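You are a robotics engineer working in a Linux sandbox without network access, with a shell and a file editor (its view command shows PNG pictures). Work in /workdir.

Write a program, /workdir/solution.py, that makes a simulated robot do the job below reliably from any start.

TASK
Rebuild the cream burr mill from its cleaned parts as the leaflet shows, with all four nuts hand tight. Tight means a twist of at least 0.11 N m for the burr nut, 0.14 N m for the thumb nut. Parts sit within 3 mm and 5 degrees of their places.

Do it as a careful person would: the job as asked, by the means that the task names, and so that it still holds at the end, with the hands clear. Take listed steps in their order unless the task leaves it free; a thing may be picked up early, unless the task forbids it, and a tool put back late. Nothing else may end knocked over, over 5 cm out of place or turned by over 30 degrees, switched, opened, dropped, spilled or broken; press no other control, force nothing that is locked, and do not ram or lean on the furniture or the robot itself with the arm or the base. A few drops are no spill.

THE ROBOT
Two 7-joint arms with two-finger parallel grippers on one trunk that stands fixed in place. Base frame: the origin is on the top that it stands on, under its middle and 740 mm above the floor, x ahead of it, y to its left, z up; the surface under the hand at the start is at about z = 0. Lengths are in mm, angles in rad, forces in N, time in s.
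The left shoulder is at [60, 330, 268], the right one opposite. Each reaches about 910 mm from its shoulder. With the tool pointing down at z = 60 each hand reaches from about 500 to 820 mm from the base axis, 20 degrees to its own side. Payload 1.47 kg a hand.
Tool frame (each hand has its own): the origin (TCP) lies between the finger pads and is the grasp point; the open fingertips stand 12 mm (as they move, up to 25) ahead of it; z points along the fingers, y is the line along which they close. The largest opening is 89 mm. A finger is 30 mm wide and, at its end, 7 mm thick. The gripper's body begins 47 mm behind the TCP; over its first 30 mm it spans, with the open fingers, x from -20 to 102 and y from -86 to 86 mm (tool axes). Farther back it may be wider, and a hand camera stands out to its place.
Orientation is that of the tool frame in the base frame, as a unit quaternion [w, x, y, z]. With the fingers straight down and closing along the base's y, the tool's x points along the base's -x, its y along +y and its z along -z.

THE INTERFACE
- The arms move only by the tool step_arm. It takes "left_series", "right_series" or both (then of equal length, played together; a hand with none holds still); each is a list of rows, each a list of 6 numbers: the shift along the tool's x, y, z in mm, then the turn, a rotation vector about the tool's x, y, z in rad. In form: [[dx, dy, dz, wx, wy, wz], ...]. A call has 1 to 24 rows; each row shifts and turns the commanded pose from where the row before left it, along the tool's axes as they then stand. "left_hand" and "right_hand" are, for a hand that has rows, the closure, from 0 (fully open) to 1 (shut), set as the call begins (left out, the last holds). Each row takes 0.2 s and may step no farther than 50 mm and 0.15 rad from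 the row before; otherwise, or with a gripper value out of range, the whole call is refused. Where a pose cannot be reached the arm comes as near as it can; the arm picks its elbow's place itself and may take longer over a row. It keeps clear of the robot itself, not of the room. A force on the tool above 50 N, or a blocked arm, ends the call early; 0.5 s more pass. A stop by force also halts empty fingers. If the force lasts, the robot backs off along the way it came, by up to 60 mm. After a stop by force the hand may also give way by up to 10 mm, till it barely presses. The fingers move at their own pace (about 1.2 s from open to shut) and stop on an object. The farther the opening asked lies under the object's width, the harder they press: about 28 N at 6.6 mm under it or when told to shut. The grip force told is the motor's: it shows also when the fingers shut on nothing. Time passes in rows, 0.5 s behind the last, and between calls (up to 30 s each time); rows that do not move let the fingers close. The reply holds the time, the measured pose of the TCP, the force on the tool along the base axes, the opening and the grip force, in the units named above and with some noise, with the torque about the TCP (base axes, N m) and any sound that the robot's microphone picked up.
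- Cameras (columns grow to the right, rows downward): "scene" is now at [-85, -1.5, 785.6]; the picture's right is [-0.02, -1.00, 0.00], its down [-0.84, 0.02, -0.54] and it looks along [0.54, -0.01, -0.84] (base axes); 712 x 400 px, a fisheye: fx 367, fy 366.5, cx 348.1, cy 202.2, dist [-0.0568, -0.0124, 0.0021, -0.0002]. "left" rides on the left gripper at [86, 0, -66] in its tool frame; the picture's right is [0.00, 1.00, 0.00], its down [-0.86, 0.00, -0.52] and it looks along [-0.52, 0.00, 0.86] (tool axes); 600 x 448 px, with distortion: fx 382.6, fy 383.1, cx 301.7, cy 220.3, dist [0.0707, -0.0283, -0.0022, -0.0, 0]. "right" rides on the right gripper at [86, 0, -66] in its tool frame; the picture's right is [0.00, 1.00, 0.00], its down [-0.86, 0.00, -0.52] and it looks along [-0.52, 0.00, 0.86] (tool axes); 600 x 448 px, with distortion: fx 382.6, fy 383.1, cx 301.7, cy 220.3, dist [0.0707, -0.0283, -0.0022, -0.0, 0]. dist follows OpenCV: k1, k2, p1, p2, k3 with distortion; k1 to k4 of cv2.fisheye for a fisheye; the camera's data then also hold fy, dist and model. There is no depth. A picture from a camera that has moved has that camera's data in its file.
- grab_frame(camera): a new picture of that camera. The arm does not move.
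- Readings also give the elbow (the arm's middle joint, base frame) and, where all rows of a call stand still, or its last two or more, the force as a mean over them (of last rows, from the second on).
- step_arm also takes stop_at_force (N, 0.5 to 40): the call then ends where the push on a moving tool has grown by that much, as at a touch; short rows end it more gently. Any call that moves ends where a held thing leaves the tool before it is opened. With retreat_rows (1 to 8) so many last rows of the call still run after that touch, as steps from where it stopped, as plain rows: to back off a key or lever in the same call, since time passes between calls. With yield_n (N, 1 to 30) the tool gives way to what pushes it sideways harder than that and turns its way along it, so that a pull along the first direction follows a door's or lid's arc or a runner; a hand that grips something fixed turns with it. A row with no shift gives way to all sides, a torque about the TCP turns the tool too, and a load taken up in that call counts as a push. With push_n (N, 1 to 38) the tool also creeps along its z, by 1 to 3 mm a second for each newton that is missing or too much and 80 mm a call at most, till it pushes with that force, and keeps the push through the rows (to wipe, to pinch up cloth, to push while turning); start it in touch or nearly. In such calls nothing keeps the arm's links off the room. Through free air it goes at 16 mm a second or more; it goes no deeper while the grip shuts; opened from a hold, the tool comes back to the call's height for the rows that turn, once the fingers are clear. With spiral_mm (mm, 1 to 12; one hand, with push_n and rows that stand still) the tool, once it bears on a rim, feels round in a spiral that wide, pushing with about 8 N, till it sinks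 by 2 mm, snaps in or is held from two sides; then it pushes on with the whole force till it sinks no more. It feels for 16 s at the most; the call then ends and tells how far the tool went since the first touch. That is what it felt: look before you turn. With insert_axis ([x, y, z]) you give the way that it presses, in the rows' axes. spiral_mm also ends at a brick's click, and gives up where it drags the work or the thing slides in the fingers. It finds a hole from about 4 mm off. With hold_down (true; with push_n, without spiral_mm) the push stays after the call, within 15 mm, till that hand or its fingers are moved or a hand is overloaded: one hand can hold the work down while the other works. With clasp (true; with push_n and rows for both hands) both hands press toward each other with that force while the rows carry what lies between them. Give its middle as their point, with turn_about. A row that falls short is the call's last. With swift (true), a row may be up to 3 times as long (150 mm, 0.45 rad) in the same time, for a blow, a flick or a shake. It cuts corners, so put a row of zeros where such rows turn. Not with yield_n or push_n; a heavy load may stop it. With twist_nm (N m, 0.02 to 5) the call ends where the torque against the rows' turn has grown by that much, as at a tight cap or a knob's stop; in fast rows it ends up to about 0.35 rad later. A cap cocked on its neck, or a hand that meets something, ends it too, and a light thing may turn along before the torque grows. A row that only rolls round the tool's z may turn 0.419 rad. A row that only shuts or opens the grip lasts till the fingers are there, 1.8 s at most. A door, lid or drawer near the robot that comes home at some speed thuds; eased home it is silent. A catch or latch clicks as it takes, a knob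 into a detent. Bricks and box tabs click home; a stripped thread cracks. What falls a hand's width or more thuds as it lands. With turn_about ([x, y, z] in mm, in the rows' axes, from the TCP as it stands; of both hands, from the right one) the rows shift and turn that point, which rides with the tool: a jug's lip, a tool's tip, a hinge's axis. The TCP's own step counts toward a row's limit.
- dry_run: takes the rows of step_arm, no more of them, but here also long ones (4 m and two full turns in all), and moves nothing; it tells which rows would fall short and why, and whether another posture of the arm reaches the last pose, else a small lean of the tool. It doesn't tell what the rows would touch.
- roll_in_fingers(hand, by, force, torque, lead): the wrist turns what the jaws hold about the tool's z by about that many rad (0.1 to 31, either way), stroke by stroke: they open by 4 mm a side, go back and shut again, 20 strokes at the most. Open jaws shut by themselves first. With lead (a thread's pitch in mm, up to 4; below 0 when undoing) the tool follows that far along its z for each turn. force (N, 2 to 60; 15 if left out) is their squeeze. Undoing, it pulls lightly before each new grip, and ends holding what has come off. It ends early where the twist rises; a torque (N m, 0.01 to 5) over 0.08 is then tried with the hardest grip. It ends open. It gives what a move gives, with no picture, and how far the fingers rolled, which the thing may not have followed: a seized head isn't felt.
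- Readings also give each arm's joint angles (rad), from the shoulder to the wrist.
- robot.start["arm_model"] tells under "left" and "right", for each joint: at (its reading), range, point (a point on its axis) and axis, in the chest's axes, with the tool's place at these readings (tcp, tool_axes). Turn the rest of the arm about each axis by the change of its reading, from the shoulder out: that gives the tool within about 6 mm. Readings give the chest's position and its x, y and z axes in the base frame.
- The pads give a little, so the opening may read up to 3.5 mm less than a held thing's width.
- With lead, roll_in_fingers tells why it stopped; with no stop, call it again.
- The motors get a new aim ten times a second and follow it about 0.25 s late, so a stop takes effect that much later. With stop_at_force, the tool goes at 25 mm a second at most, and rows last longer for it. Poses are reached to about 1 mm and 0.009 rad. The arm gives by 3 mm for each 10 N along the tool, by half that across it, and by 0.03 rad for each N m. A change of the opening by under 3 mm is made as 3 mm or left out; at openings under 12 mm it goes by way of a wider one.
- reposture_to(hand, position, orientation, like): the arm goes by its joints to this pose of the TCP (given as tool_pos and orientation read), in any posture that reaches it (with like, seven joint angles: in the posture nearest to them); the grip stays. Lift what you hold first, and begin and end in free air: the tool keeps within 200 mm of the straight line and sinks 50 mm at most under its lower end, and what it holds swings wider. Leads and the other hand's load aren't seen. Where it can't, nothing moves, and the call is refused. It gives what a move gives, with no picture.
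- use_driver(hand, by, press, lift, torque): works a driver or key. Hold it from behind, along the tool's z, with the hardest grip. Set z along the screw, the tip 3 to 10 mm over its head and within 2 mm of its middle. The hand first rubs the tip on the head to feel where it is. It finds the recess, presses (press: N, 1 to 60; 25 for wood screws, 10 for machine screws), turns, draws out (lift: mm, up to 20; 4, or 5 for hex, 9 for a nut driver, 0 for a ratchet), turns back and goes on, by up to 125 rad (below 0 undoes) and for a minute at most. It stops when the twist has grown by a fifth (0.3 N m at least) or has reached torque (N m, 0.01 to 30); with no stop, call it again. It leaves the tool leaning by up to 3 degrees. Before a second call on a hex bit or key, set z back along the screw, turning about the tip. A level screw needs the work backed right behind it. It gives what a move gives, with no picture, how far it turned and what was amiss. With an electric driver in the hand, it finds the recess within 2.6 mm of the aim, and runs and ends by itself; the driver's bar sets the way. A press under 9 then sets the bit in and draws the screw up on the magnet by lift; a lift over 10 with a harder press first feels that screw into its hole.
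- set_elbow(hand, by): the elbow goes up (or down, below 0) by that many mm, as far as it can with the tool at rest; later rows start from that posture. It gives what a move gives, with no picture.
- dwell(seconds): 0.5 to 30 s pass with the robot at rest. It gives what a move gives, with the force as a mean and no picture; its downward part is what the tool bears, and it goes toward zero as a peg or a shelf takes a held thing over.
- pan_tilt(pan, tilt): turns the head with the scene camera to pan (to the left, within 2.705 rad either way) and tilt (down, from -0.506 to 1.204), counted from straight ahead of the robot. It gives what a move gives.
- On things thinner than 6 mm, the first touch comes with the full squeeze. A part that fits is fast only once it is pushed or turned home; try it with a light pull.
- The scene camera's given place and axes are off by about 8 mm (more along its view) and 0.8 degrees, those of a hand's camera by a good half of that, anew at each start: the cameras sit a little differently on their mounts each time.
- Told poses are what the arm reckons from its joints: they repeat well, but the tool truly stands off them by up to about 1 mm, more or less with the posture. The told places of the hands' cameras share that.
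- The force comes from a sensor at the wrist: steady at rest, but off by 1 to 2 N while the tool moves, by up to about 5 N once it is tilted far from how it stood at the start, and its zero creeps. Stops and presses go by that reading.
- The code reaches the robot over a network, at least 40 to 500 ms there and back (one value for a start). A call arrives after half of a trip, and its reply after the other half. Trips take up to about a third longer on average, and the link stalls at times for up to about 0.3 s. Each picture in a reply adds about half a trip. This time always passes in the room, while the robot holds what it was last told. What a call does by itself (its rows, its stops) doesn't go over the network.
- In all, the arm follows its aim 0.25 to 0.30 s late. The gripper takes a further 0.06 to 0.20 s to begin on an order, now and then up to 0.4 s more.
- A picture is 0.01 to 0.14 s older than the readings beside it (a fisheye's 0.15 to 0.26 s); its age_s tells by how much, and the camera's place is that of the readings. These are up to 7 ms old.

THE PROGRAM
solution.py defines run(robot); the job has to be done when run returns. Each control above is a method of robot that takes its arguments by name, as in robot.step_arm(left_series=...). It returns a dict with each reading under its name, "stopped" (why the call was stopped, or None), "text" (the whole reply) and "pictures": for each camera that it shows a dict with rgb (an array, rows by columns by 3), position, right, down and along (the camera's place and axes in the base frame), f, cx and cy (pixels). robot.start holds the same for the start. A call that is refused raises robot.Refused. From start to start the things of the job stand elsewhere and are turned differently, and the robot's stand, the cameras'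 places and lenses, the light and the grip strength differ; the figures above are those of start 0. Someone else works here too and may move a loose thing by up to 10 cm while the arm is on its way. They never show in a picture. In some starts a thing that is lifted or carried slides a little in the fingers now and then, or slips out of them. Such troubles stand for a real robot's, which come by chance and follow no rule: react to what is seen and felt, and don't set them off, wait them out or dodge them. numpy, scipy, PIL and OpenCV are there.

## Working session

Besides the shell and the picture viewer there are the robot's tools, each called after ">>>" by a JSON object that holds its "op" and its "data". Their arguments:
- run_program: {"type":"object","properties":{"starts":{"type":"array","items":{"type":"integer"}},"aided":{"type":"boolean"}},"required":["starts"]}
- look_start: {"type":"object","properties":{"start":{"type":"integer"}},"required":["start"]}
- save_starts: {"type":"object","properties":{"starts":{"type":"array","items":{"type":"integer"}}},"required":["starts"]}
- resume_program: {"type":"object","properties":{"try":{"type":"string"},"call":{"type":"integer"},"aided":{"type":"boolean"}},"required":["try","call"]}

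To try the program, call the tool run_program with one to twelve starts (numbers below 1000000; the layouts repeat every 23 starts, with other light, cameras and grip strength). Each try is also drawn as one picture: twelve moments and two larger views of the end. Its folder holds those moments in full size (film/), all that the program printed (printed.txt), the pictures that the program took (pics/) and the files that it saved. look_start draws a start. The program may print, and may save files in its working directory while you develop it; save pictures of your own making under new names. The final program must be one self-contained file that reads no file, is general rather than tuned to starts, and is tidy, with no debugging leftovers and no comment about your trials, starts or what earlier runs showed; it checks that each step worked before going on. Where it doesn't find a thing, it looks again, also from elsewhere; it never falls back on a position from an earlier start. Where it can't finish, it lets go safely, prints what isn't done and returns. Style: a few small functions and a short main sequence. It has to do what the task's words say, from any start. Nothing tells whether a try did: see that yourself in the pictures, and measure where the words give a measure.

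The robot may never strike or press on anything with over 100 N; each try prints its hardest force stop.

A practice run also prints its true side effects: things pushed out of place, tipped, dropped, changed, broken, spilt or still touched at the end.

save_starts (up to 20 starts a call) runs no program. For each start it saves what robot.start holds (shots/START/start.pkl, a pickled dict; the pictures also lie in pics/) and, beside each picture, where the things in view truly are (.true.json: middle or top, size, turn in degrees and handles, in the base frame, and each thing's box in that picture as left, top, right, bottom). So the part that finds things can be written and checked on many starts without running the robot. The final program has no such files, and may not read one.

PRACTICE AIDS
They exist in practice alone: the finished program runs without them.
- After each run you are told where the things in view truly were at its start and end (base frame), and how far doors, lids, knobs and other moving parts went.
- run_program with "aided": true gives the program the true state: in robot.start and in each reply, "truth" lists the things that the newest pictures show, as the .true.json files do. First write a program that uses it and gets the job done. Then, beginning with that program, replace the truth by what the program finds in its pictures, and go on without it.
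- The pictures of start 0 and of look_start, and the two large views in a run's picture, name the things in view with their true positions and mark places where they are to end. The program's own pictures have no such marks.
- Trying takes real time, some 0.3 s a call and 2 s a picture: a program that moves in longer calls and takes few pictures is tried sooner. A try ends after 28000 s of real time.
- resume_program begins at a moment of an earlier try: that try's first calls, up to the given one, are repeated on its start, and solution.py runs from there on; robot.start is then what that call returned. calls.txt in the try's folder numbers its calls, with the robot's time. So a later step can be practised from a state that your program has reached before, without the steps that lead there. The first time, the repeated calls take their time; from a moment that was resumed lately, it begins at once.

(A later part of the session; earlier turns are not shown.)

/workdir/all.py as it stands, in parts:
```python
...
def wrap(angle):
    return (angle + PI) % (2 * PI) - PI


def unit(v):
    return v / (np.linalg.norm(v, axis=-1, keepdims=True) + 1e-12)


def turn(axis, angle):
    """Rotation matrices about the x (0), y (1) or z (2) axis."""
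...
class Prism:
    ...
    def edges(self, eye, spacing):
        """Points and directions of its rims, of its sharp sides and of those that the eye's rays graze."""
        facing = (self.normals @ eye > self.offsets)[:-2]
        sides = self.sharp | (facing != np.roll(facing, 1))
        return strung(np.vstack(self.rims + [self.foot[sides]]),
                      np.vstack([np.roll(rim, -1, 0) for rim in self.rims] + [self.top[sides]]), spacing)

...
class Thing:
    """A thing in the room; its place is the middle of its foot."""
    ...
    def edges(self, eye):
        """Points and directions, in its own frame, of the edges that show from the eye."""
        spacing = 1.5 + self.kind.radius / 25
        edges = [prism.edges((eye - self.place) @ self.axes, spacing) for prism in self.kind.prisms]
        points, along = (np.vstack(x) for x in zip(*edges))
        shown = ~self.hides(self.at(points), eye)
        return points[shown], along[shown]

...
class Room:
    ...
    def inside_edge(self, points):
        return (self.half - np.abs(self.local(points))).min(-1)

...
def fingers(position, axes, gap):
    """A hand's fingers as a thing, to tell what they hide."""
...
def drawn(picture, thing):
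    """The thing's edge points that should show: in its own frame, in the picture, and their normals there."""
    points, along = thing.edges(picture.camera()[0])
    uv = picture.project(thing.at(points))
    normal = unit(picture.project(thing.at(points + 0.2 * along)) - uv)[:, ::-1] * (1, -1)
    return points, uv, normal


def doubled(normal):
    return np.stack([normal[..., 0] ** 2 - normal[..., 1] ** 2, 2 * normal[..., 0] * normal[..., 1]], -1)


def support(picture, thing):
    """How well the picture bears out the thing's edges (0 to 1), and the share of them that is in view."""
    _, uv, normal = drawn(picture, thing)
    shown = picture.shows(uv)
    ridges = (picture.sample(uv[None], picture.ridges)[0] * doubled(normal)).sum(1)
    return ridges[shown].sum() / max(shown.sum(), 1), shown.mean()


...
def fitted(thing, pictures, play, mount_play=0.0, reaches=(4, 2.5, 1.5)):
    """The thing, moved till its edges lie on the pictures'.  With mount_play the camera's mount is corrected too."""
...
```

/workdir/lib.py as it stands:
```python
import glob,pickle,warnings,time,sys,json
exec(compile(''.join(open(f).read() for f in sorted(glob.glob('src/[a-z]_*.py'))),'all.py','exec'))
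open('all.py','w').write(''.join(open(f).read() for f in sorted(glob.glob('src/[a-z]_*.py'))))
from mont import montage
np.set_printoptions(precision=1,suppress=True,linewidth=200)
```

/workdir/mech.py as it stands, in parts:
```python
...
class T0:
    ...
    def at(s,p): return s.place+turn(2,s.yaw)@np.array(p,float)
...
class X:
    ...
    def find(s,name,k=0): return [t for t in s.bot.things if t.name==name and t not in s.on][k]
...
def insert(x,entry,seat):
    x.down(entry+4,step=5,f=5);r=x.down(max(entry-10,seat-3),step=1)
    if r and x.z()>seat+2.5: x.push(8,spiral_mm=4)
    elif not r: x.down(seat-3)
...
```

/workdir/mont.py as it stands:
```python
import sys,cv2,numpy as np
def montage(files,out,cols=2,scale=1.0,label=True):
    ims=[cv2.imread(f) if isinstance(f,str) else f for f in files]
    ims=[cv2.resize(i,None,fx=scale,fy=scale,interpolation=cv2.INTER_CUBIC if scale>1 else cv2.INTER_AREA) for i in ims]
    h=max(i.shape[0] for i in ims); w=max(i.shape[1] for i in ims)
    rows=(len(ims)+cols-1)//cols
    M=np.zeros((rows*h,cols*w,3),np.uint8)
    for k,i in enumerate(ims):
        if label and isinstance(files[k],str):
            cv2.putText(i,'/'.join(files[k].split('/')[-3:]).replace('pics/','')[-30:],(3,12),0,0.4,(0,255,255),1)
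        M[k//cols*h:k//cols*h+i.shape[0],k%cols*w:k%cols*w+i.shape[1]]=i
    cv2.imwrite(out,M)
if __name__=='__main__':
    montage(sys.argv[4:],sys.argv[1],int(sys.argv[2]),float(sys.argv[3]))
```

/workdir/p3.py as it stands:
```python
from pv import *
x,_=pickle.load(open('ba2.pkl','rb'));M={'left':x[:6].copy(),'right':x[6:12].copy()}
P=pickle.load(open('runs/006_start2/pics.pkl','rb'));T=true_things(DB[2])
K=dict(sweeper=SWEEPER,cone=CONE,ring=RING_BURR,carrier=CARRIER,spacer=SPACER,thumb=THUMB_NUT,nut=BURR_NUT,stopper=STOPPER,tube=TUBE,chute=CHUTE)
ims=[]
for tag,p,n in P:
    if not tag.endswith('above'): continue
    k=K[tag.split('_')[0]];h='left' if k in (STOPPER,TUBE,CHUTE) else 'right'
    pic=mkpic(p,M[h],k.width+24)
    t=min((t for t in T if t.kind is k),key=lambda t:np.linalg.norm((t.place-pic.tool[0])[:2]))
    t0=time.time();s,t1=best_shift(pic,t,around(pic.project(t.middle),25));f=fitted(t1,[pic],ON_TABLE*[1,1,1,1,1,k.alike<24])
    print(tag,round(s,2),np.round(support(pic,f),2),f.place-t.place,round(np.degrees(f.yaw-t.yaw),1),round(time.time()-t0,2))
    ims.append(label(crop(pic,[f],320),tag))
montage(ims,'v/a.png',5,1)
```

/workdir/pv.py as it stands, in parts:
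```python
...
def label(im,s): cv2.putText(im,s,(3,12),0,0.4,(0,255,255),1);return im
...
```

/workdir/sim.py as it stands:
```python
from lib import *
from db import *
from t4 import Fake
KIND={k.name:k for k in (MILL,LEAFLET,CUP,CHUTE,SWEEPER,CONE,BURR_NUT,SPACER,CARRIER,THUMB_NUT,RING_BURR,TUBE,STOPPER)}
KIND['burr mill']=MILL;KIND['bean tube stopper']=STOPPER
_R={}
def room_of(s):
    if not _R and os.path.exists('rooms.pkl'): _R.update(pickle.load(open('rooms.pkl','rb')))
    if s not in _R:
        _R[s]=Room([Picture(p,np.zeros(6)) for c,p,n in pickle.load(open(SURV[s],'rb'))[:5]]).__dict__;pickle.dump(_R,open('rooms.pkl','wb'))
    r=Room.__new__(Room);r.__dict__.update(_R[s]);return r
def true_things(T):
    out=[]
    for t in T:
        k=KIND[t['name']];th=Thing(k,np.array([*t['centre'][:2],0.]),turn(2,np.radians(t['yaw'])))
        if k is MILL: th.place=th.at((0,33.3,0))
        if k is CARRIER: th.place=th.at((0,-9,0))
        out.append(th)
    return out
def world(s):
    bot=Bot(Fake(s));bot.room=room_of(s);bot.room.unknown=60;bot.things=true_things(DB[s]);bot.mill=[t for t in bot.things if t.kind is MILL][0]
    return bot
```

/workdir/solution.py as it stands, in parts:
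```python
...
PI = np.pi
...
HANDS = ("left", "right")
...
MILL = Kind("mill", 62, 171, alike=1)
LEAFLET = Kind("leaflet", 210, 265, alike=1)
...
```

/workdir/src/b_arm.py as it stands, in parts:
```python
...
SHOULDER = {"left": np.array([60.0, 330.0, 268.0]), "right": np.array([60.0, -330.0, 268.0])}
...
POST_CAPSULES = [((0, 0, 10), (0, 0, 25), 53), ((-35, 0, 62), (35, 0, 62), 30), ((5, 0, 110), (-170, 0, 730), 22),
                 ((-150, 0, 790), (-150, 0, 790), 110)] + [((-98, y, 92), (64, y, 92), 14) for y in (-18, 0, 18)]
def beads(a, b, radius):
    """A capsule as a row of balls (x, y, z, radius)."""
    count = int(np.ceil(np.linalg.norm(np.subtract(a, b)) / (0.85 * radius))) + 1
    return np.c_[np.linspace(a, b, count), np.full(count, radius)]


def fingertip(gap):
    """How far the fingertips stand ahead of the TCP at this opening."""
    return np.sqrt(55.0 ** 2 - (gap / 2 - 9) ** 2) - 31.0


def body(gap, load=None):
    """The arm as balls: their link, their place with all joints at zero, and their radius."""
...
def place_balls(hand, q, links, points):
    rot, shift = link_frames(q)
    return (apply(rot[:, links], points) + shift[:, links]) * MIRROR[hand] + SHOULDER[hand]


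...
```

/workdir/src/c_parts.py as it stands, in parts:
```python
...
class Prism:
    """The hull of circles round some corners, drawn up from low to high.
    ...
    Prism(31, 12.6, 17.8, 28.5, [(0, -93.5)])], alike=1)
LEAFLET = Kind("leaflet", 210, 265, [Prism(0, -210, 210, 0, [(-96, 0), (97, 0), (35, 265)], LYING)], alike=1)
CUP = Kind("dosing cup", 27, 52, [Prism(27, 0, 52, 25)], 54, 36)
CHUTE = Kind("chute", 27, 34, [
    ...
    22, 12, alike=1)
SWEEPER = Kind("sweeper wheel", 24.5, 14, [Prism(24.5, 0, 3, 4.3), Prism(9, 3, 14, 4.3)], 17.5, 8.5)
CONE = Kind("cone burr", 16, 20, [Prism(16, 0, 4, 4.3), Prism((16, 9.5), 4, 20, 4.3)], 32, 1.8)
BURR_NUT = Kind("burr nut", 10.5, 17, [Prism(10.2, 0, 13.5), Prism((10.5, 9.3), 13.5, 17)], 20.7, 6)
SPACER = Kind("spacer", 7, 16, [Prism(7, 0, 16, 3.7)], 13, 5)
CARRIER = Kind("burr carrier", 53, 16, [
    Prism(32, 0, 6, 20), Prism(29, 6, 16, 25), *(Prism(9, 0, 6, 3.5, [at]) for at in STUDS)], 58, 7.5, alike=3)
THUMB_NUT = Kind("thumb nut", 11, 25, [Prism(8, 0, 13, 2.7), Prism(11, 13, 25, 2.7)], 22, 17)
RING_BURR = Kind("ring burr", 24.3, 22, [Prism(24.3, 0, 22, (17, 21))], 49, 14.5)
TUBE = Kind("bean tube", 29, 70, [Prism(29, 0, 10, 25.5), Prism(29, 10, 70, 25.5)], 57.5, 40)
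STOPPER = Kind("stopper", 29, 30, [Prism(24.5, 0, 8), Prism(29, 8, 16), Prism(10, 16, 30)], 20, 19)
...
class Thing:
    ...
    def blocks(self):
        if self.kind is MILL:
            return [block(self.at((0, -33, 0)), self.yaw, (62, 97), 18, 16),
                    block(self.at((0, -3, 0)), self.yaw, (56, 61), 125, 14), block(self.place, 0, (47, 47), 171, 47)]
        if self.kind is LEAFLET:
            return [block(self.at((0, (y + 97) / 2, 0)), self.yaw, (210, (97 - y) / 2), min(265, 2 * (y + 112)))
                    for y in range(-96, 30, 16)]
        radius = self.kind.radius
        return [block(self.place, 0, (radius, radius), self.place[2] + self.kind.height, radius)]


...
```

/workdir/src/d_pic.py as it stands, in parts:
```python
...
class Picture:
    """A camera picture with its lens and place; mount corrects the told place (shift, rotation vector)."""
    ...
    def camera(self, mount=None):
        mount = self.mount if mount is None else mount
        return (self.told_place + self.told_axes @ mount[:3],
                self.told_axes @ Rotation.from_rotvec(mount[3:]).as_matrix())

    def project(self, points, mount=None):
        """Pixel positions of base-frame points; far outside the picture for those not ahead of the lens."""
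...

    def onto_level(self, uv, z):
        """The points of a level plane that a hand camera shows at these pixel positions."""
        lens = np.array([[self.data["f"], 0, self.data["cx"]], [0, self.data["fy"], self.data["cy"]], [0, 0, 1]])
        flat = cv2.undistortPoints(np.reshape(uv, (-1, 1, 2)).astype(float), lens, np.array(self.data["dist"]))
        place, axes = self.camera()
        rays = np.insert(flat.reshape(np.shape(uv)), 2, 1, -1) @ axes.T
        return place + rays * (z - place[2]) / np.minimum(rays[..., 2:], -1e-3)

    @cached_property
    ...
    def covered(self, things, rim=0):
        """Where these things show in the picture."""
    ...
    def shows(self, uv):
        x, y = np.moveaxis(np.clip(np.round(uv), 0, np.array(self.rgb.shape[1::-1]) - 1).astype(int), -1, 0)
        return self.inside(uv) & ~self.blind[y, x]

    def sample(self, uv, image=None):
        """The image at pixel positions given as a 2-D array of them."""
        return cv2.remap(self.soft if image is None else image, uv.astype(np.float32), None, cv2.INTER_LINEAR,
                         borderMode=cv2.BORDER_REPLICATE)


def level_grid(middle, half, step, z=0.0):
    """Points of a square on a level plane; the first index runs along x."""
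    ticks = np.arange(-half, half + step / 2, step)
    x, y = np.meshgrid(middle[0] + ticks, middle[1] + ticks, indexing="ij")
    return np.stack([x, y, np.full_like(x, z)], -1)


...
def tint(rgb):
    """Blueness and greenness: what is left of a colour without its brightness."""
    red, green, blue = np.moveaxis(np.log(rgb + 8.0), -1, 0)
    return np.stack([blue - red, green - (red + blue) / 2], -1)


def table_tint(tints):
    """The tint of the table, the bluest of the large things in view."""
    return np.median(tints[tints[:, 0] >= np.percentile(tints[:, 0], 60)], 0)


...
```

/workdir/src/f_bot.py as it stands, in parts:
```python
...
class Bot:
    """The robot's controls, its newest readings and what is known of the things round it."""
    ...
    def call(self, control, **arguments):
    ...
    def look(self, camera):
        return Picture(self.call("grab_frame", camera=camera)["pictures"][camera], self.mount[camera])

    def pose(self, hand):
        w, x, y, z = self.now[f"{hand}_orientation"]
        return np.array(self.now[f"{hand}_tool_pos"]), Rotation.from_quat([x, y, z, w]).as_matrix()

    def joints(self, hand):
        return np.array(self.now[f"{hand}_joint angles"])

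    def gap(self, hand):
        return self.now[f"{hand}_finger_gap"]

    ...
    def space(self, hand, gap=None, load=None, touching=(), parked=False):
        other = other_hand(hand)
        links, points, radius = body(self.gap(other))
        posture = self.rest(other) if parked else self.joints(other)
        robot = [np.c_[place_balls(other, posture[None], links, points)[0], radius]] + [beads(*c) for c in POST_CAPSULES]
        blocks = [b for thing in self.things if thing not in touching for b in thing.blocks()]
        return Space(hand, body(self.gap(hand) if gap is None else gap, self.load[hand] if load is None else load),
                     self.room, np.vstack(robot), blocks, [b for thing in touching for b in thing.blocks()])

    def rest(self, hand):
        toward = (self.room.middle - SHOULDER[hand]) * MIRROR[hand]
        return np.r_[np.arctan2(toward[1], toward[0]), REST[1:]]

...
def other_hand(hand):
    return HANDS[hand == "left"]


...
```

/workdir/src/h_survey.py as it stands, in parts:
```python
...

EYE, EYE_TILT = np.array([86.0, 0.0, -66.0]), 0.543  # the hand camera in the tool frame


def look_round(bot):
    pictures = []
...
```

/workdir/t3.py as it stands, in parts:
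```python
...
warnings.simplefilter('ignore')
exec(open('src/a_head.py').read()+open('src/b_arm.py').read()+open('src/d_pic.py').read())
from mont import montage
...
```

View /workdir/v/a.png

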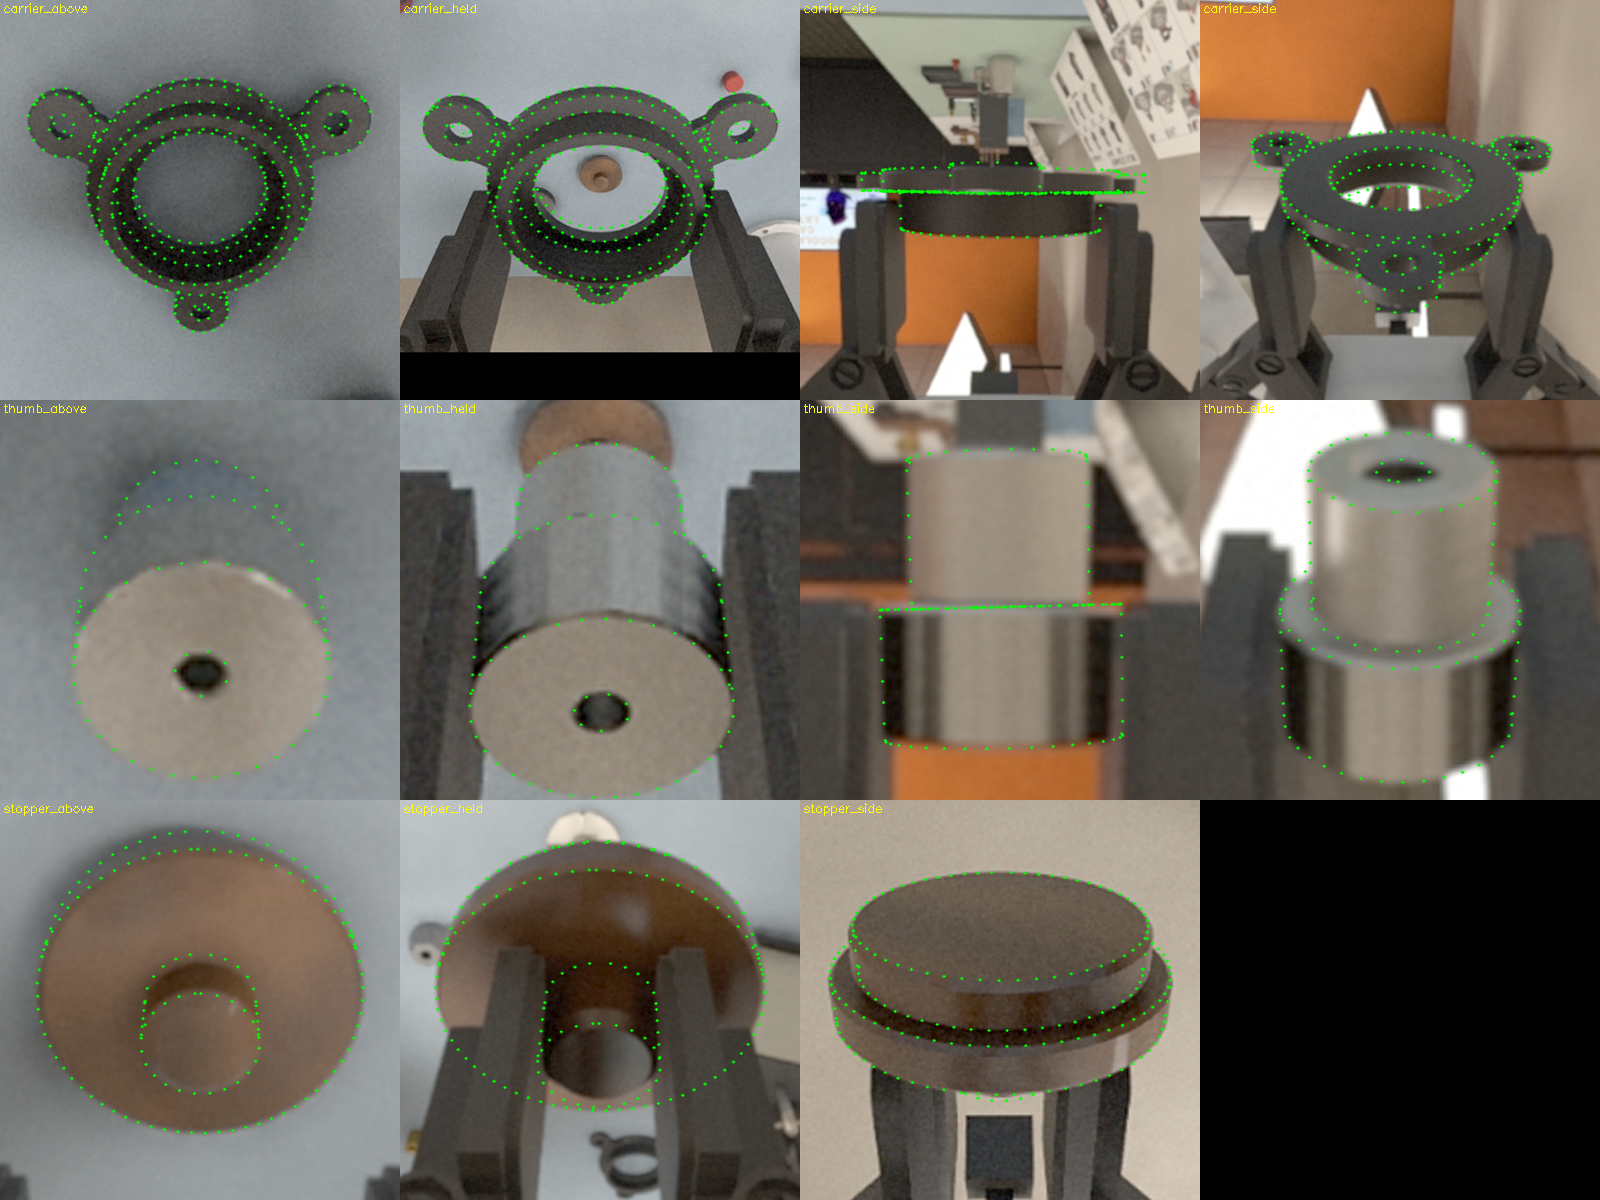

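```bash
cd /workdir && python3 - <<'E'
s=open('src/c_parts.py').read()
for a,b in [("[Prism(27, 0, 52, 25)]","[Prism(27.1, 0, 52, 24.3)]"),("[Prism(24.5, 0, 3, 4.3), Prism(9, 3, 14, 4.3)]","[Prism(24.5, 0, 3), Prism(8.8, 3, 14, 4.2)]"),
("[Prism(16, 0, 4, 4.3), Prism((16, 9.5), 4, 20, 4.3)]","[Prism(16, 0, 3.5), Prism((16, 10), 3.5, 20, 4.3)]"),
("[Prism(10.2, 0, 13.5), Prism((10.5, 9.3), 13.5, 17)]","[Prism(10.3, 0, 15.3), Prism((10.4, 9), 15.3, 17)]"),
("Prism(7, 0, 16, 3.7)","Prism(7, 0, 16, 3.5)"),("Prism(32, 0, 6, 20), Prism(29, 6, 16, 25)","Prism(33.4, 0, 6, 20), Prism(29, 6, 16, 25)"),
("[Prism(8, 0, 13, 2.7), Prism(11, 13, 25, 2.7)]","[Prism(8, 0, 13, 2.4), Prism(11, 13, 25, 2.4)]"),("(17, 21)","(17.4, 21)"),
("[Prism(29, 0, 10, 25.5), Prism(29, 10, 70, 25.5)]","[Prism(29, 0, 10.5, 26), Prism(29, 10.5, 70, 26)]")]:
    assert a in s,a
    s=s.replace(a,b)
open('src/c_parts.py','w').write(s)
E
cat > p7.py <<'E'
from pv import *
for s in range(23):
    P=pickle.load(open(SURV[s],'rb'));print(s,''.join(c[0] for c,p,n in P),end='; ')
ims=[]
for s in (5,9):
    P=pickle.load(open(SURV[s],'rb'))
    ims+=[p['rgb'][...,::-1].copy() for c,p,n in P if c!='scene'][:6]
montage(ims,'v/a.png',4,.68)
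E
python3 p7.py; cat x1.py | head -40
```

```text
0 sssssllrrrrrrrrllll; 1 sssssllrrrrrrrrlll; 2 sssssllllrrrrrrrrlllrrrrrrrrss; 3 sssssllllllllllrrrlllllllllrrrss; 4 ssssslllrrrrrrrrrrllllrrrrrrrrss; 5 ssssslllllllllrrllllllllrrrrsss; 6 ssssslllllllllrrrrllllllllrrrss; 7 ssssslllrrrrrrrrrlllllrrrrrrrrss; 8 ssssslllllllllrrrlllllllllrrrss; 9 ssssslllllllllrrllllllllllrss; 10 sssssllllllllrrrrlllllllrrrrss; 11 ssssslllllrrrrrrrrrlllrrrrrrrrrrss; 12 ssssslllllllllrrrrlllllllllrrrss; 13 ssssslllllrrrrrrrlllllrrrrrrrrss; 14 ssssslllrrrrrrrrrlllllrrrrrrrss; 15 ssssslllrrrrrrrrrlllllrrrrrrrrrss; 16 sssssllllllrrrrrllllllllllrrrrss; 17 ssssslllllllrrrrrllllllrrrrrrss; 18 ssssslll; 19 ssssslllllllrrrrrllllllllrrrrss; 20 ssssslllllllrrrrrlllllllllrrrss; 21 ssssslllllllrrrrllllrrrrrss; 22 ssssslllllllrrrrrrrlllllllrrrrss; import pickle,time
np.set_printoptions(precision=2,suppress=True,linewidth=200)
def run(robot):
    bot=Bot(robot);P=[];T=[]
    look=bot.look
    def lk(c):
        p=look(c);P.append((c,p.data,{k:v for k,v in bot.now.items() if k not in('pictures','text')}));return p
    bot.look=lk
    call=bot.call
    def cl(c,**a):
        try: r=call(c,**a)
        except Refusal as e: print('REF',a['hand'],np.array(a['like']));raise
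        if c=='reposture_to':
            d=np.abs(bot.joints(a['hand'])-a['like']).max()
            if d>0.4: print('DQ',np.array(a['like']),bot.joints(a['hand']))
        return r
    bot.call=cl
    try:
        bot.room=Room(look_round(bot))
        for _ in range(2): photograph(bot,table_cells(bot.room))
        for h in HANDS: bot.park(h)
        for pan in (-0.7,0.7):
            bot.call('pan_tilt',pan=pan,tilt=1.1);bot.call('dwell',seconds=0.5);bot.look('scene')
    except Trouble as e: print('TROUBLE',e)
    print(len(P))
    pickle.dump(P,open('pics.pkl','wb'))
```

View /workdir/v/a.png

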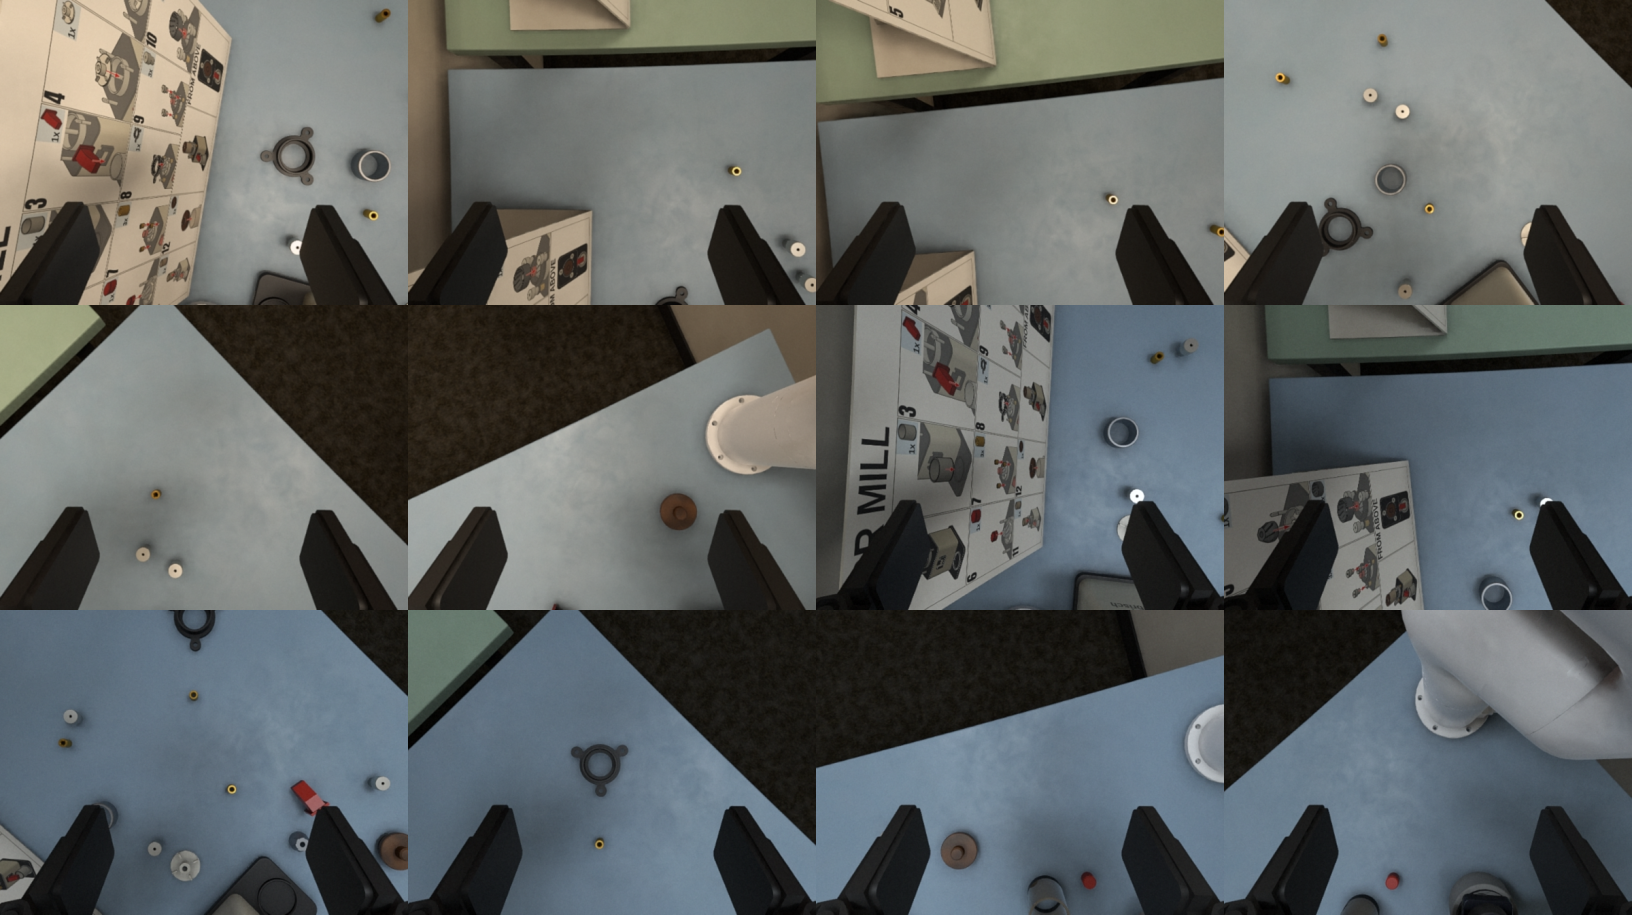

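```bash
cd /workdir && python3 - <<'E'
s=open('src/f_bot.py').read()
s=s.replace('''        return Picture(self.call("grab_frame", camera=camera)["pictures"][camera], self.mount[camera])
''','''        data = self.call("grab_frame", camera=camera)["pictures"][camera]
        picture = Picture(data, self.mount[camera])
        if camera in HANDS:
            position, axes = self.pose(camera)
            picture.told_place = position + axes @ EYE
            picture.blind = (picture.covered([fingers(position, axes, self.gap(camera))], 4)
                             | picture.behind(np.vstack([self.balls(camera, 6), self.balls(other_hand(camera)), FIXED])))
        return picture

    def balls(self, hand, last_link=7, posture=None):
        links, points, radius = body(self.gap(hand))
        q = self.joints(hand) if posture is None else posture
        return np.c_[place_balls(hand, q[None], links, points)[0], radius][links <= last_link]
''')
s=s.replace('''        links, points, radius = body(self.gap(other))
        posture = self.rest(other) if parked else self.joints(other)
        robot = [np.c_[place_balls(other, posture[None], links, points)[0], radius]] + [beads(*c) for c in POST_CAPSULES]
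''','''        robot = [self.balls(other, posture=self.rest(other) if parked else None), FIXED]
''')
open('src/f_bot.py','w').write(s)
s=open('src/b_arm.py').read()
s=s.replace('''def fingertip(gap):''','''FLANGES = [(x + 50 * np.cos(a), y + 50 * np.sin(a), 2, 16) for x, y, _ in SHOULDER.values() for a in np.arange(20) * PI / 10]
FIXED = np.vstack([beads(*c) for c in POST_CAPSULES] + [FLANGES])
EYE, EYE_TILT = np.array([86.0, 0.0, -66.0]), 0.543  # the hand camera in the tool frame


def fingertip(gap):''')
open('src/b_arm.py','w').write(s)
s=open('src/h_survey.py').read()
s=s.replace('''EYE, EYE_TILT = np.array([86.0, 0.0, -66.0]), 0.543  # the hand camera in the tool frame


''','')
open('src/h_survey.py','w').write(s)
s=open('src/d_pic.py').read()
s=s.replace('''    def onto_level(self, uv, z):
        """The points of a level plane that a hand camera shows at these pixel positions."""
''','''    def rays(self, uv):
        """The directions in which a hand camera looks at these pixel positions."""
''').replace('''        place, axes = self.camera()
        rays = np.insert(flat.reshape(np.shape(uv)), 2, 1, -1) @ axes.T
        return place + rays * (z - place[2]) / np.minimum(rays[..., 2:], -1e-3)
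''','''        return unit(np.insert(flat.reshape(np.shape(uv)), 2, 1, -1) @ self.camera()[1].T)

    def onto_level(self, uv, z):
        place, rays = self.camera()[0], self.rays(uv)
        return place + rays * (z - place[2]) / np.minimum(rays[..., 2:], -1e-3)

    def mapped(self, test):
        """A mask from a test of pixel positions that is made on every fourth of them."""
        rows, columns = self.blind.shape
        uv = np.stack(np.meshgrid(np.arange(1.5, columns, 4), np.arange(1.5, rows, 4)), -1)
        return cv2.resize(test(uv).astype(np.float32), (columns, rows)) > 0.1

    def behind(self, balls, rim=8.0):
        offsets = balls[:, :3] - self.camera()[0]
        grazing = np.sqrt(np.maximum((offsets ** 2).sum(1) - (balls[:, 3] + rim) ** 2, 1))
        return self.mapped(lambda uv: (self.rays(uv) @ offsets.T > grazing).any(-1))
''')
open('src/d_pic.py','w').write(s)
E
cat > sv.py <<'E'
from pv import *
class Replay:
    Refused=Exception
    def __init__(s,n): s.start=n
    def grab_frame(s,camera): return {'pictures':{camera:s.p}}
def survey(s):
    P=pickle.load(open(SURV[s],'rb'));r=Replay(P[0][2]);bot=Bot(r);bot.room=room_of(s);out=[]
    for c,p,n in P:
        bot.now=dict(n);r.p=p;pic=bot.look(c);pic.hand=c;out.append(pic)
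    hand=[p for p in out if p.hand!='scene']
    seq=''.join(p.hand[0] for p in hand);k=seq.find('rl')+1 or len(seq)
    return bot,out[:5],hand[:k],hand[k:]
E
cat > p8.py <<'E'
from sv import *
ims=[]
for s in (0,2,5,8,9,13,14,21):
    t0=time.time();bot,sc,A,B=survey(s);room=bot.room
    grid=level_grid(room.middle,800,5);seen=np.zeros(grid.shape[:2]);bare=seen.copy()
    for p in A+sc:
        uv=p.project(grid);ok=p.shows(uv)&(room.inside_edge(grid)>0)
        if ok.sum()<500: continue
        t=p.sample(uv,tint(p.soft));c=table_tint(t[ok])
        seen+=ok;bare+=ok*(t[...,0]>c[0]-0.13)
    im=np.where(seen>0,255*bare/np.maximum(seen,1),128).astype(np.uint8);im=np.dstack([im]*3);im[seen==0]=(90,40,40)
    for th in true_things(DB[s]):
        if th.kind in (MILL,LEAFLET):
            c=th.at(th.kind.prisms[0].corners);c=c[c[:,2]<1];uv=((c[:,:2]-grid[0,0,:2])/5)[:,::-1]
            cv2.polylines(im,[cv2.convexHull(np.round(uv).astype(np.int32))],True,(0,255,0))
    ims.append(label(im,str(s)));print(s,len(A),round(time.time()-t0,1))
montage(ims,'v/a.png',4,1.25)
E
python3 p8.py
```

```text
0 10 0.5
2 12 0.7
5 11 0.6
8 12 0.6
9 11 0.5
13 12 0.6
14 12 0.5
21 11 0.5
```

View /workdir/v/a.png

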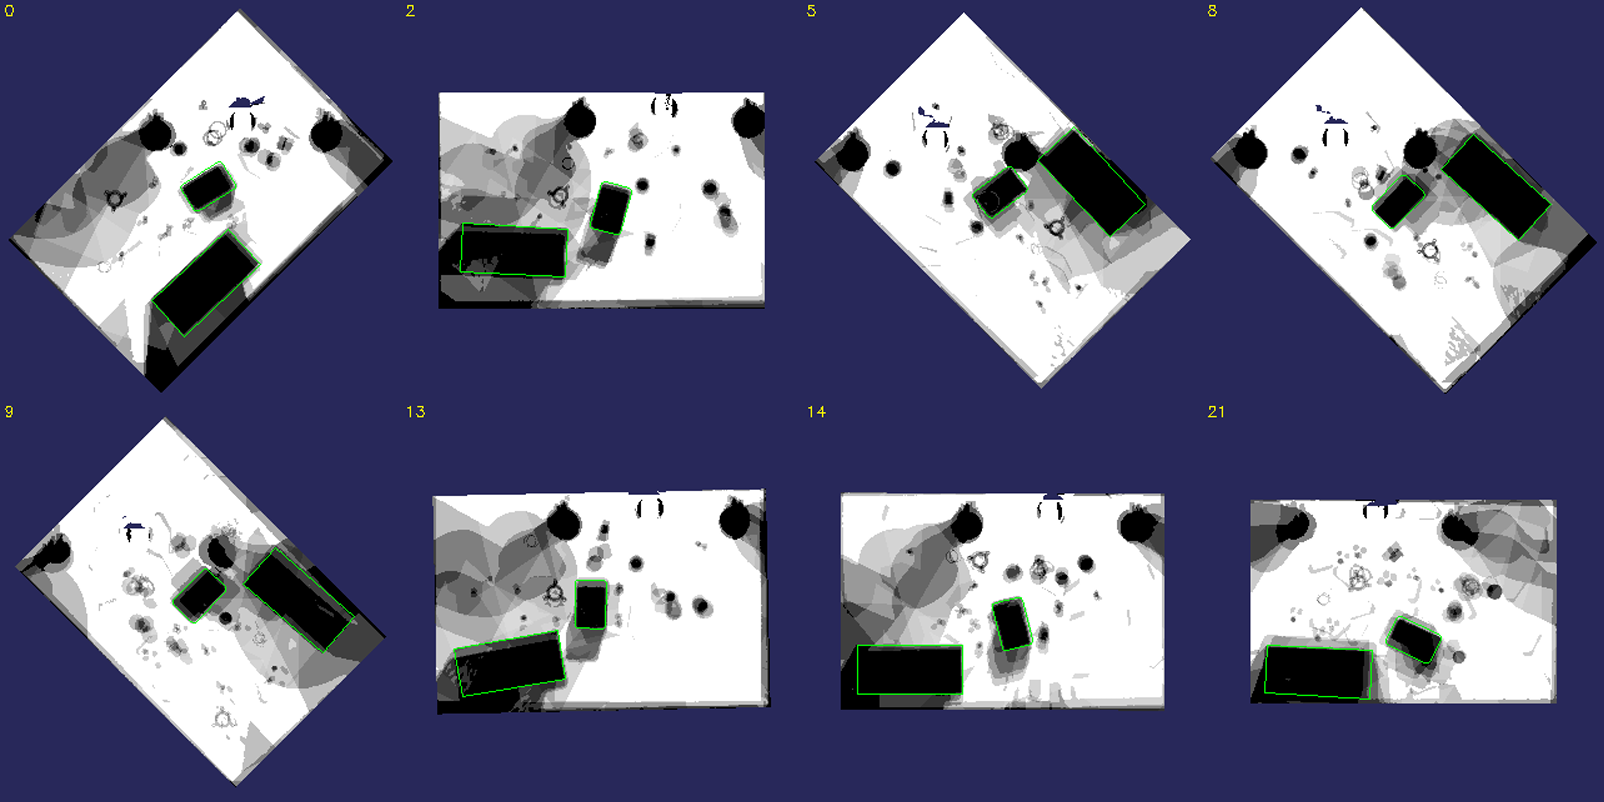

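```bash
cd /workdir && cat > src/i_find.py <<'E'
# ---------------------------------------------------------------- finding things

def bareness(pictures, grid, room):
    """For grid points: 1 where the table shows, down to -1 where it never does, 0 where nothing is known."""
    seen, bare = np.zeros((2, *grid.shape[:2]))
    for picture in pictures:
        uv = picture.project(grid)
        shown = picture.shows(uv) & (room.inside_edge(grid) > 10)
        if shown.sum() > 500:
            tints = picture.sample(uv, tint(picture.soft))
            seen += shown
            bare += shown * (tints[..., 0] > table_tint(tints[shown])[0] - 0.13)
    return np.minimum(4 * bare / np.maximum(seen, 1) - 1, 1) * (seen > 0)


def find_large(kind, pictures, room, step=5.0):
    """Finds the mill or the leaflet by the patch of table that it covers, then by its edges."""
    grid = level_grid(room.middle, 800, step)
    bare, foot = bareness(pictures, grid, room), kind.prisms[0].corners
    middle, half = (foot.max(0) + foot.min(0)) / 2 * (1, 1, 0), np.ptp(foot, axis=0)[:2] / 2
    guesses = []
    for yaw in np.arange(60) * PI / 60:
        outside = (np.abs(level_grid((0, 0), step * int(kind.radius / step + 20), step) @ turn(2, yaw))[..., :2] - half).max(-1)
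        fit = cv2.filter2D(bare, -1, np.clip(outside / 5, -1, 1) * (outside < 20), borderType=cv2.BORDER_CONSTANT)
        guesses.append((fit.max(), yaw, grid[np.unravel_index(fit.argmax(), fit.shape)]))
    _, yaw, place = max(guesses, key=lambda guess: guess[0])
    ways = [Thing(kind, place - turn(2, a) @ middle, turn(2, a)) for a in (yaw, yaw + PI)]
    pictures = sorted(pictures, key=lambda p: -support(p, ways[0])[1])[:4]
    ways = [fitted(way, pictures, ON_TABLE, reaches=(12, 8, 6, 4, 2.5)) for way in ways]
    return max(ways, key=lambda way: sum(np.prod(support(p, fitted(way, [p], ON_TABLE, reaches=(6, 3)))) for p in pictures))


def hide(pictures, thing):
    for picture in pictures:
        picture.blind |= picture.covered([thing], 7)
E
cat > p8.py <<'E'
from sv import *
for s in range(23):
    if s==18: continue
    bot,sc,A,B=survey(s);T=true_things(DB[s]);line=f'{s:2d}'
    for S in (A,B):
        if len(S)<7: continue
        t0=time.time()
        for k in (LEAFLET,MILL):
            f=find_large(k,S,bot.room);t=[t for t in T if t.kind is k][0]
            line+=f' | {k.name[0]} {(f.place-t.place)[:2].round()} {np.degrees(wrap(f.yaw-t.yaw)):.0f}'
            hide(S,f)
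        line+=f' {time.time()-t0:.1f}s'
    print(line)
E
python3 p8.py
```

```text
 0 | l [-11.  -2.] 0 | m [3. 1.] -1 1.9s
 1 | l [-3.  1.] 1 | m [-3.  1.] -0 1.8s
 2 | l [10.  1.] -178 | m [-1.  0.] -0 1.9s | l [-1.  1.] 1 | m [2. 1.] -0 1.9s
 3 | l [1. 1.] -180 | m [0. 2.] -1 2.0s | l [3. 1.] -1 | m [-1.  1.] -2 1.9s
 4 | l [-7.  3.] 1 | m [-5. -2.] -0 1.9s | l [-8.  3.] 1 | m [-5. -1.] -1 1.9s
 5 | l [-1.  3.] 0 | m [2. 1.] 0 1.8s | l [-1.  2.] 0 | m [1. 2.] 0 1.9s
 6 | l [5. 6.] -179 | m [2. 4.] -0 1.9s | l [7. 4.] 0 | m [2. 3.] 0 1.8s
 7 | l [-2. -6.] -1 | m [ 2. -4.] 0 1.9s | l [ 0. -5.] -1 | m [ 1. -4.] 0 1.9s
 8 | l [-3. -3.] -0 | m [-2.  2.] 1 1.9s | l [-5. -1.] -0 | m [-2.  3.] 0 1.9s
 9 | l [ 2. -1.] -0 | m [ 1. -3.] -0 1.8s | l [ 3. -1.] -0 | m [ 0. -3.] 0 1.8s
10 | l [-6. -7.] 0 | m [-1. -7.] -0 2.0s | l [-6. -3.] 1 | m [-0. -6.] -0 2.0s
11 | l [-1.  2.] 0 | m [-3.  1.] -1 2.0s | l [-1.  3.] 0 | m [-3. -1.] -1 2.0s
12 | l [6. 0.] -1 | m [-6.  5.] -0 2.0s | l [-1.  1.] -178 | m [-8.  4.] -1 1.9s
13 | l [-2.  1.] -0 | m [-3.  3.] -0 1.9s | l [-2.  1.] 0 | m [-0.  4.] -0 2.0s
14 | l [ 1. -2.] -1 | m [-1. -3.] -1 2.0s | l [-1. -3.] -0 | m [ 0. -2.] -1 2.0s
15 | l [-4.  2.] -0 | m [-5. -2.] 0 2.0s | l [2. 5.] 2 | m [-1. -0.] -1 2.1s
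16 | l [-5. -4.] 1 | m [ 2. -7.] 1 2.0s | l [-4. -5.] 179 | m [-2. -3.] 0 2.4s
17 | l [-0.  2.] 0 | m [-1.  1.] -0 2.1s | l [ 1. -1.] -0 | m [-0. -2.] -1 2.0s
19 | l [-3.  3.] 0 | m [-2. -2.] 0 2.0s | l [-3.  2.] 0 | m [-1. -3.] 1 2.0s
20 | l [6. 1.] 1 | m [2. 1.] -1 2.0s | l [ 5. -1.] 1 | m [-1.  6.] -2 2.0s
21 | l [ 7. 42.] 0 | m [5. 5.] -0 2.0s | l [ 5. -3.] 0 | m [3. 2.] -0 1.8s
22 | l [-5.  7.] 0 | m [1. 7.] -1 2.1s | l [-5.  6.] 0 | m [1. 6.] -1 1.9s
```

```bash
cd /workdir && cat > p9.py <<'E'
from sv import *
import lib
real=lib.fitted
ims=[]
for s in range(23):
    if s==18: continue
    bot,sc,A,B=survey(s);T=true_things(DB[s]);line=f'{s:2d}';t=[t for t in T if t.kind is LEAFLET][0]
    line+=f' facing {(-t.place@t.axes)[:2].round()}'
    for S in (A,B):
        if len(S)<7: continue
        lib.fitted=lambda t,*a,**k:t
        f=find_large(LEAFLET,S,bot.room)
        line+=f' | {((f.place-t.place)@t.axes)[:2].round()} {np.degrees(wrap(2*(f.yaw-t.yaw))/2):.0f}'
    print(line)
    if s in (3,21,16):
        for p in sorted(A,key=lambda p:-support(p,t)[1])[:2]:
            im=p.rgb[...,::-1].copy()
            for uv in drawn(p,t)[1]: cv2.circle(im,tuple(int(v) for v in np.clip(uv,-999,999)),2,(0,255,0),-1)
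            ims.append(im)
montage(ims,'v/a.png',3,.8)
E
python3 p9.py
```

```text
 0 facing [-550. -388.] | [-5. -8.] -1
 1 facing [-634. -398.] | [-1.  0.] 2
 2 facing [-576. -614.] | [-2.  6.] 3 | [-2.  1.] -0
 3 facing [-147. -651.] | [-3.  3.] 0 | [2. 2.] 0
 4 facing [-625. -427.] | [-1. -3.] -0 | [-1. -3.] -0
 5 facing [-548. -330.] | [3. 5.] 2 | [3. 4.] -1
 6 facing [-115. -538.] | [-3.  3.] -0 | [-2.  8.] -0
 7 facing [-415. -657.] | [ 4. -0.] -2 | [ 4. -0.] -2
 8 facing [-617. -274.] | [-8.  1.] 0 | [-1.  1.] 0
 9 facing [-659. -245.] | [-0. -5.] -1 | [ 3. -1.] -1
10 facing [-272. -584.] | [ 4. -3.] -1 | [ 9. -3.] 2
11 facing [-643. -479.] | [-1.  1.] -0 | [-1.  1.] -0
12 facing [-263. -565.] | [-3.  5.] -1 | [-3. -0.] 2
13 facing [-656. -525.] | [3. 0.] -1 | [3. 0.] -1
14 facing [-569. -638.] | [6. 1.] -0 | [6. 1.] -0
15 facing [-605. -433.] | [-1.  5.] 2 | [-1.  5.] 2
16 facing [-202. -653.] | [ 4. -5.] 1 | [ 4. -5.] 1
17 facing [-251. -618.] | [-1.  2.] -2 | [-1.  2.] 1
19 facing [-146. -594.] | [-2.  0.] -1 | [-2. -5.] 2
20 facing [-241. -621.] | [4. 8.] -1 | [9. 8.] -1
21 facing [-202. -632.] | [-30.   7.] -0 | [-0.  8.] -0
22 facing [-355. -622.] | [-1. -2.] 1 | [-1. -2.] 1
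```

View /workdir/v/a.png

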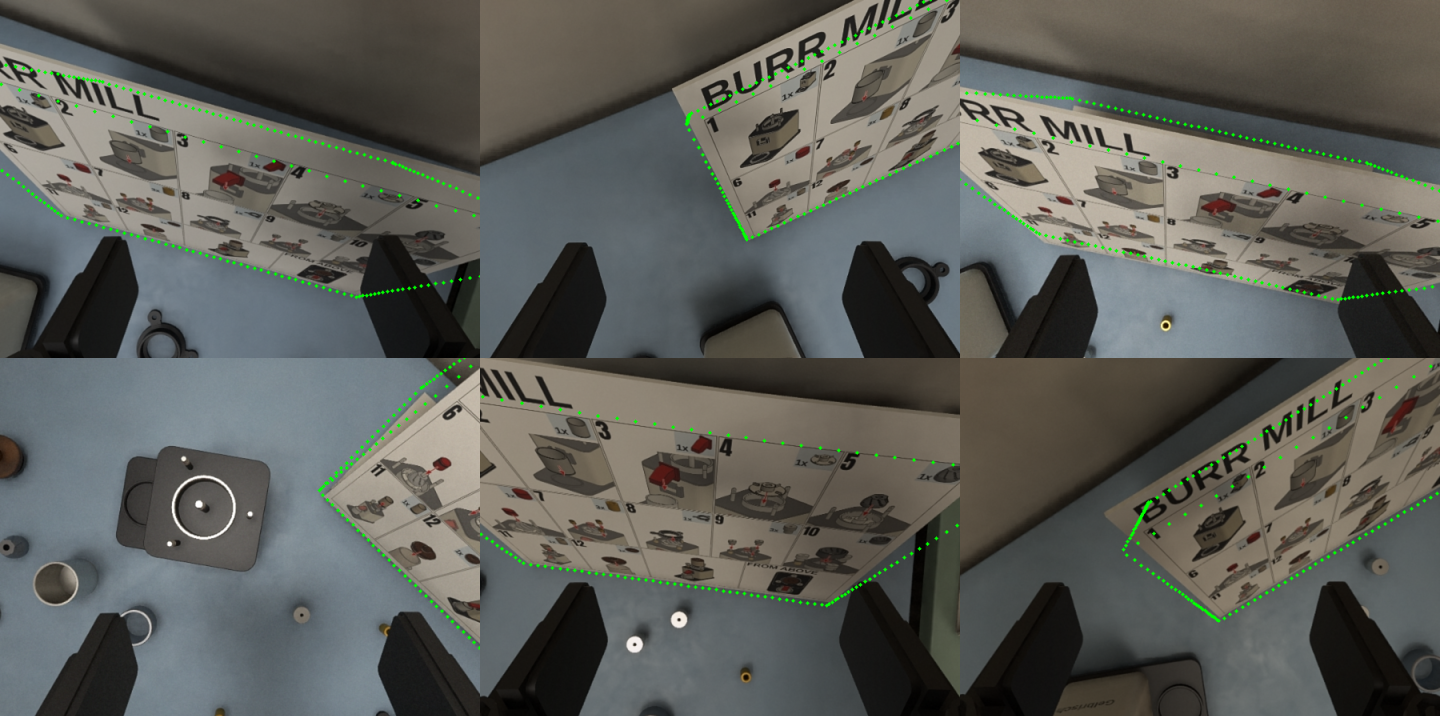

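```bash
cd /workdir && cat > p10.py <<'E'
from sv import *
V=[]
for s in (3,21,16,5,9,0,13):
    bot,sc,A,B=survey(s);t=[t for t in true_things(DB[s]) if t.kind is LEAFLET][0]
    V+=[(p,t) for p in A if support(p,t)[1]>.25]
def line(a,b):
    tot=0;n=0
    for p,t in V:
        pts=t.at(np.linspace(a,b,60));uv=p.project(pts);nm=unit(np.gradient(uv,axis=0))[:,::-1]*(1,-1);sh=p.shows(uv)
        if sh.sum()<10: continue
        tot+=max(((p.sample((uv+d*nm)[None],p.ridges)[0]*doubled(nm)).sum(1)*sh).sum() for d in np.arange(-4,4.1,.5));n+=sh.sum()
    return tot/n
print('top',[(y,round(line((-200,y,265),(200,y,265)),2)) for y in range(30,110,6)])
print('side',[(y,round(line((-210,-96,0),(-210,y,265))+line((210,-96,0),(210,y,265)),2)) for y in range(30,110,6)])
E
python3 p10.py | sed 's/np.float64//g'
```

```text
top [(30, (0.12)), (36, (0.28)), (42, (0.07)), (48, (0.2)), (54, (0.35)), (60, (0.16)), (66, (0.12)), (72, (0.15)), (78, (0.15)), (84, (0.14)), (90, (0.05)), (96, (0.04)), (102, (0.05)), (108, (0.12))]
side [(30, (0.69)), (36, (0.75)), (42, (0.83)), (48, (0.99)), (54, (1.21)), (60, (1.25)), (66, (1.09)), (72, (0.98)), (78, (0.89)), (84, (0.83)), (90, (0.78)), (96, (0.74)), (102, (0.72)), (108, (0.69))]
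```

```bash
cd /workdir && sed -i 's/(97, 0), (35, 265)/(97, 0), (57, 265)/; s/min(265, 2 \* (y + 112)))/min(265, 1.75 * (y + 112)))/; s/for y in range(-96, 30, 16)/for y in range(-96, 50, 16)/' src/c_parts.py && python3 p8.py | sed 's/| m[^|]*//g' | paste - - 
```

```text
 0 | l [-6. -6.] 0 	 1 | l [-3.  2.] 2 
 2 | l [-1. -1.] 0 | l [-2.  1.] 0 	 3 | l [ 0. -1.] 0 | l [1. 0.] -0 
 4 | l [-5.  1.] 1 | l [-6.  1.] 1 	 5 | l [0. 2.] -1 | l [0. 1.] -0 
 6 | l [2. 5.] 0 | l [ 7. -3.] 1 	 7 | l [-5. -5.] -0 | l [-1. -5.] -1 
 8 | l [-3. -4.] -0 | l [-6. -3.] -0 	 9 | l [ 1. -1.] -0 | l [ 3. -2.] -0 
10 | l [-6. -7.] 0 | l [-6. -5.] 1 	11 | l [-1.  2.] 0 | l [-0.  2.] 0 
12 | l [5. 2.] -0 | l [-1. -1.] 2 	13 | l [-2.  0.] -1 | l [-2.  0.] 0 
14 | l [ 3. -2.] 0 | l [ 1. -6.] -1 	15 | l [-3.  4.] 1 | l [3. 4.] 1 
16 | l [-5. -6.] 1 | l [-5. -1.] 1 	17 | l [-1. -2.] -0 | l [-0. -1.] -1 
19 | l [-3.  3.] 0 | l [-3.  2.] -0 	20 | l [4. 2.] -0 | l [ 6. -3.] 1 
21 | l [ 5. 43.] 0 | l [ 4. -2.] 0 	22 | l [-4.  7.] 0 | l [-4.  6.] 0 
```

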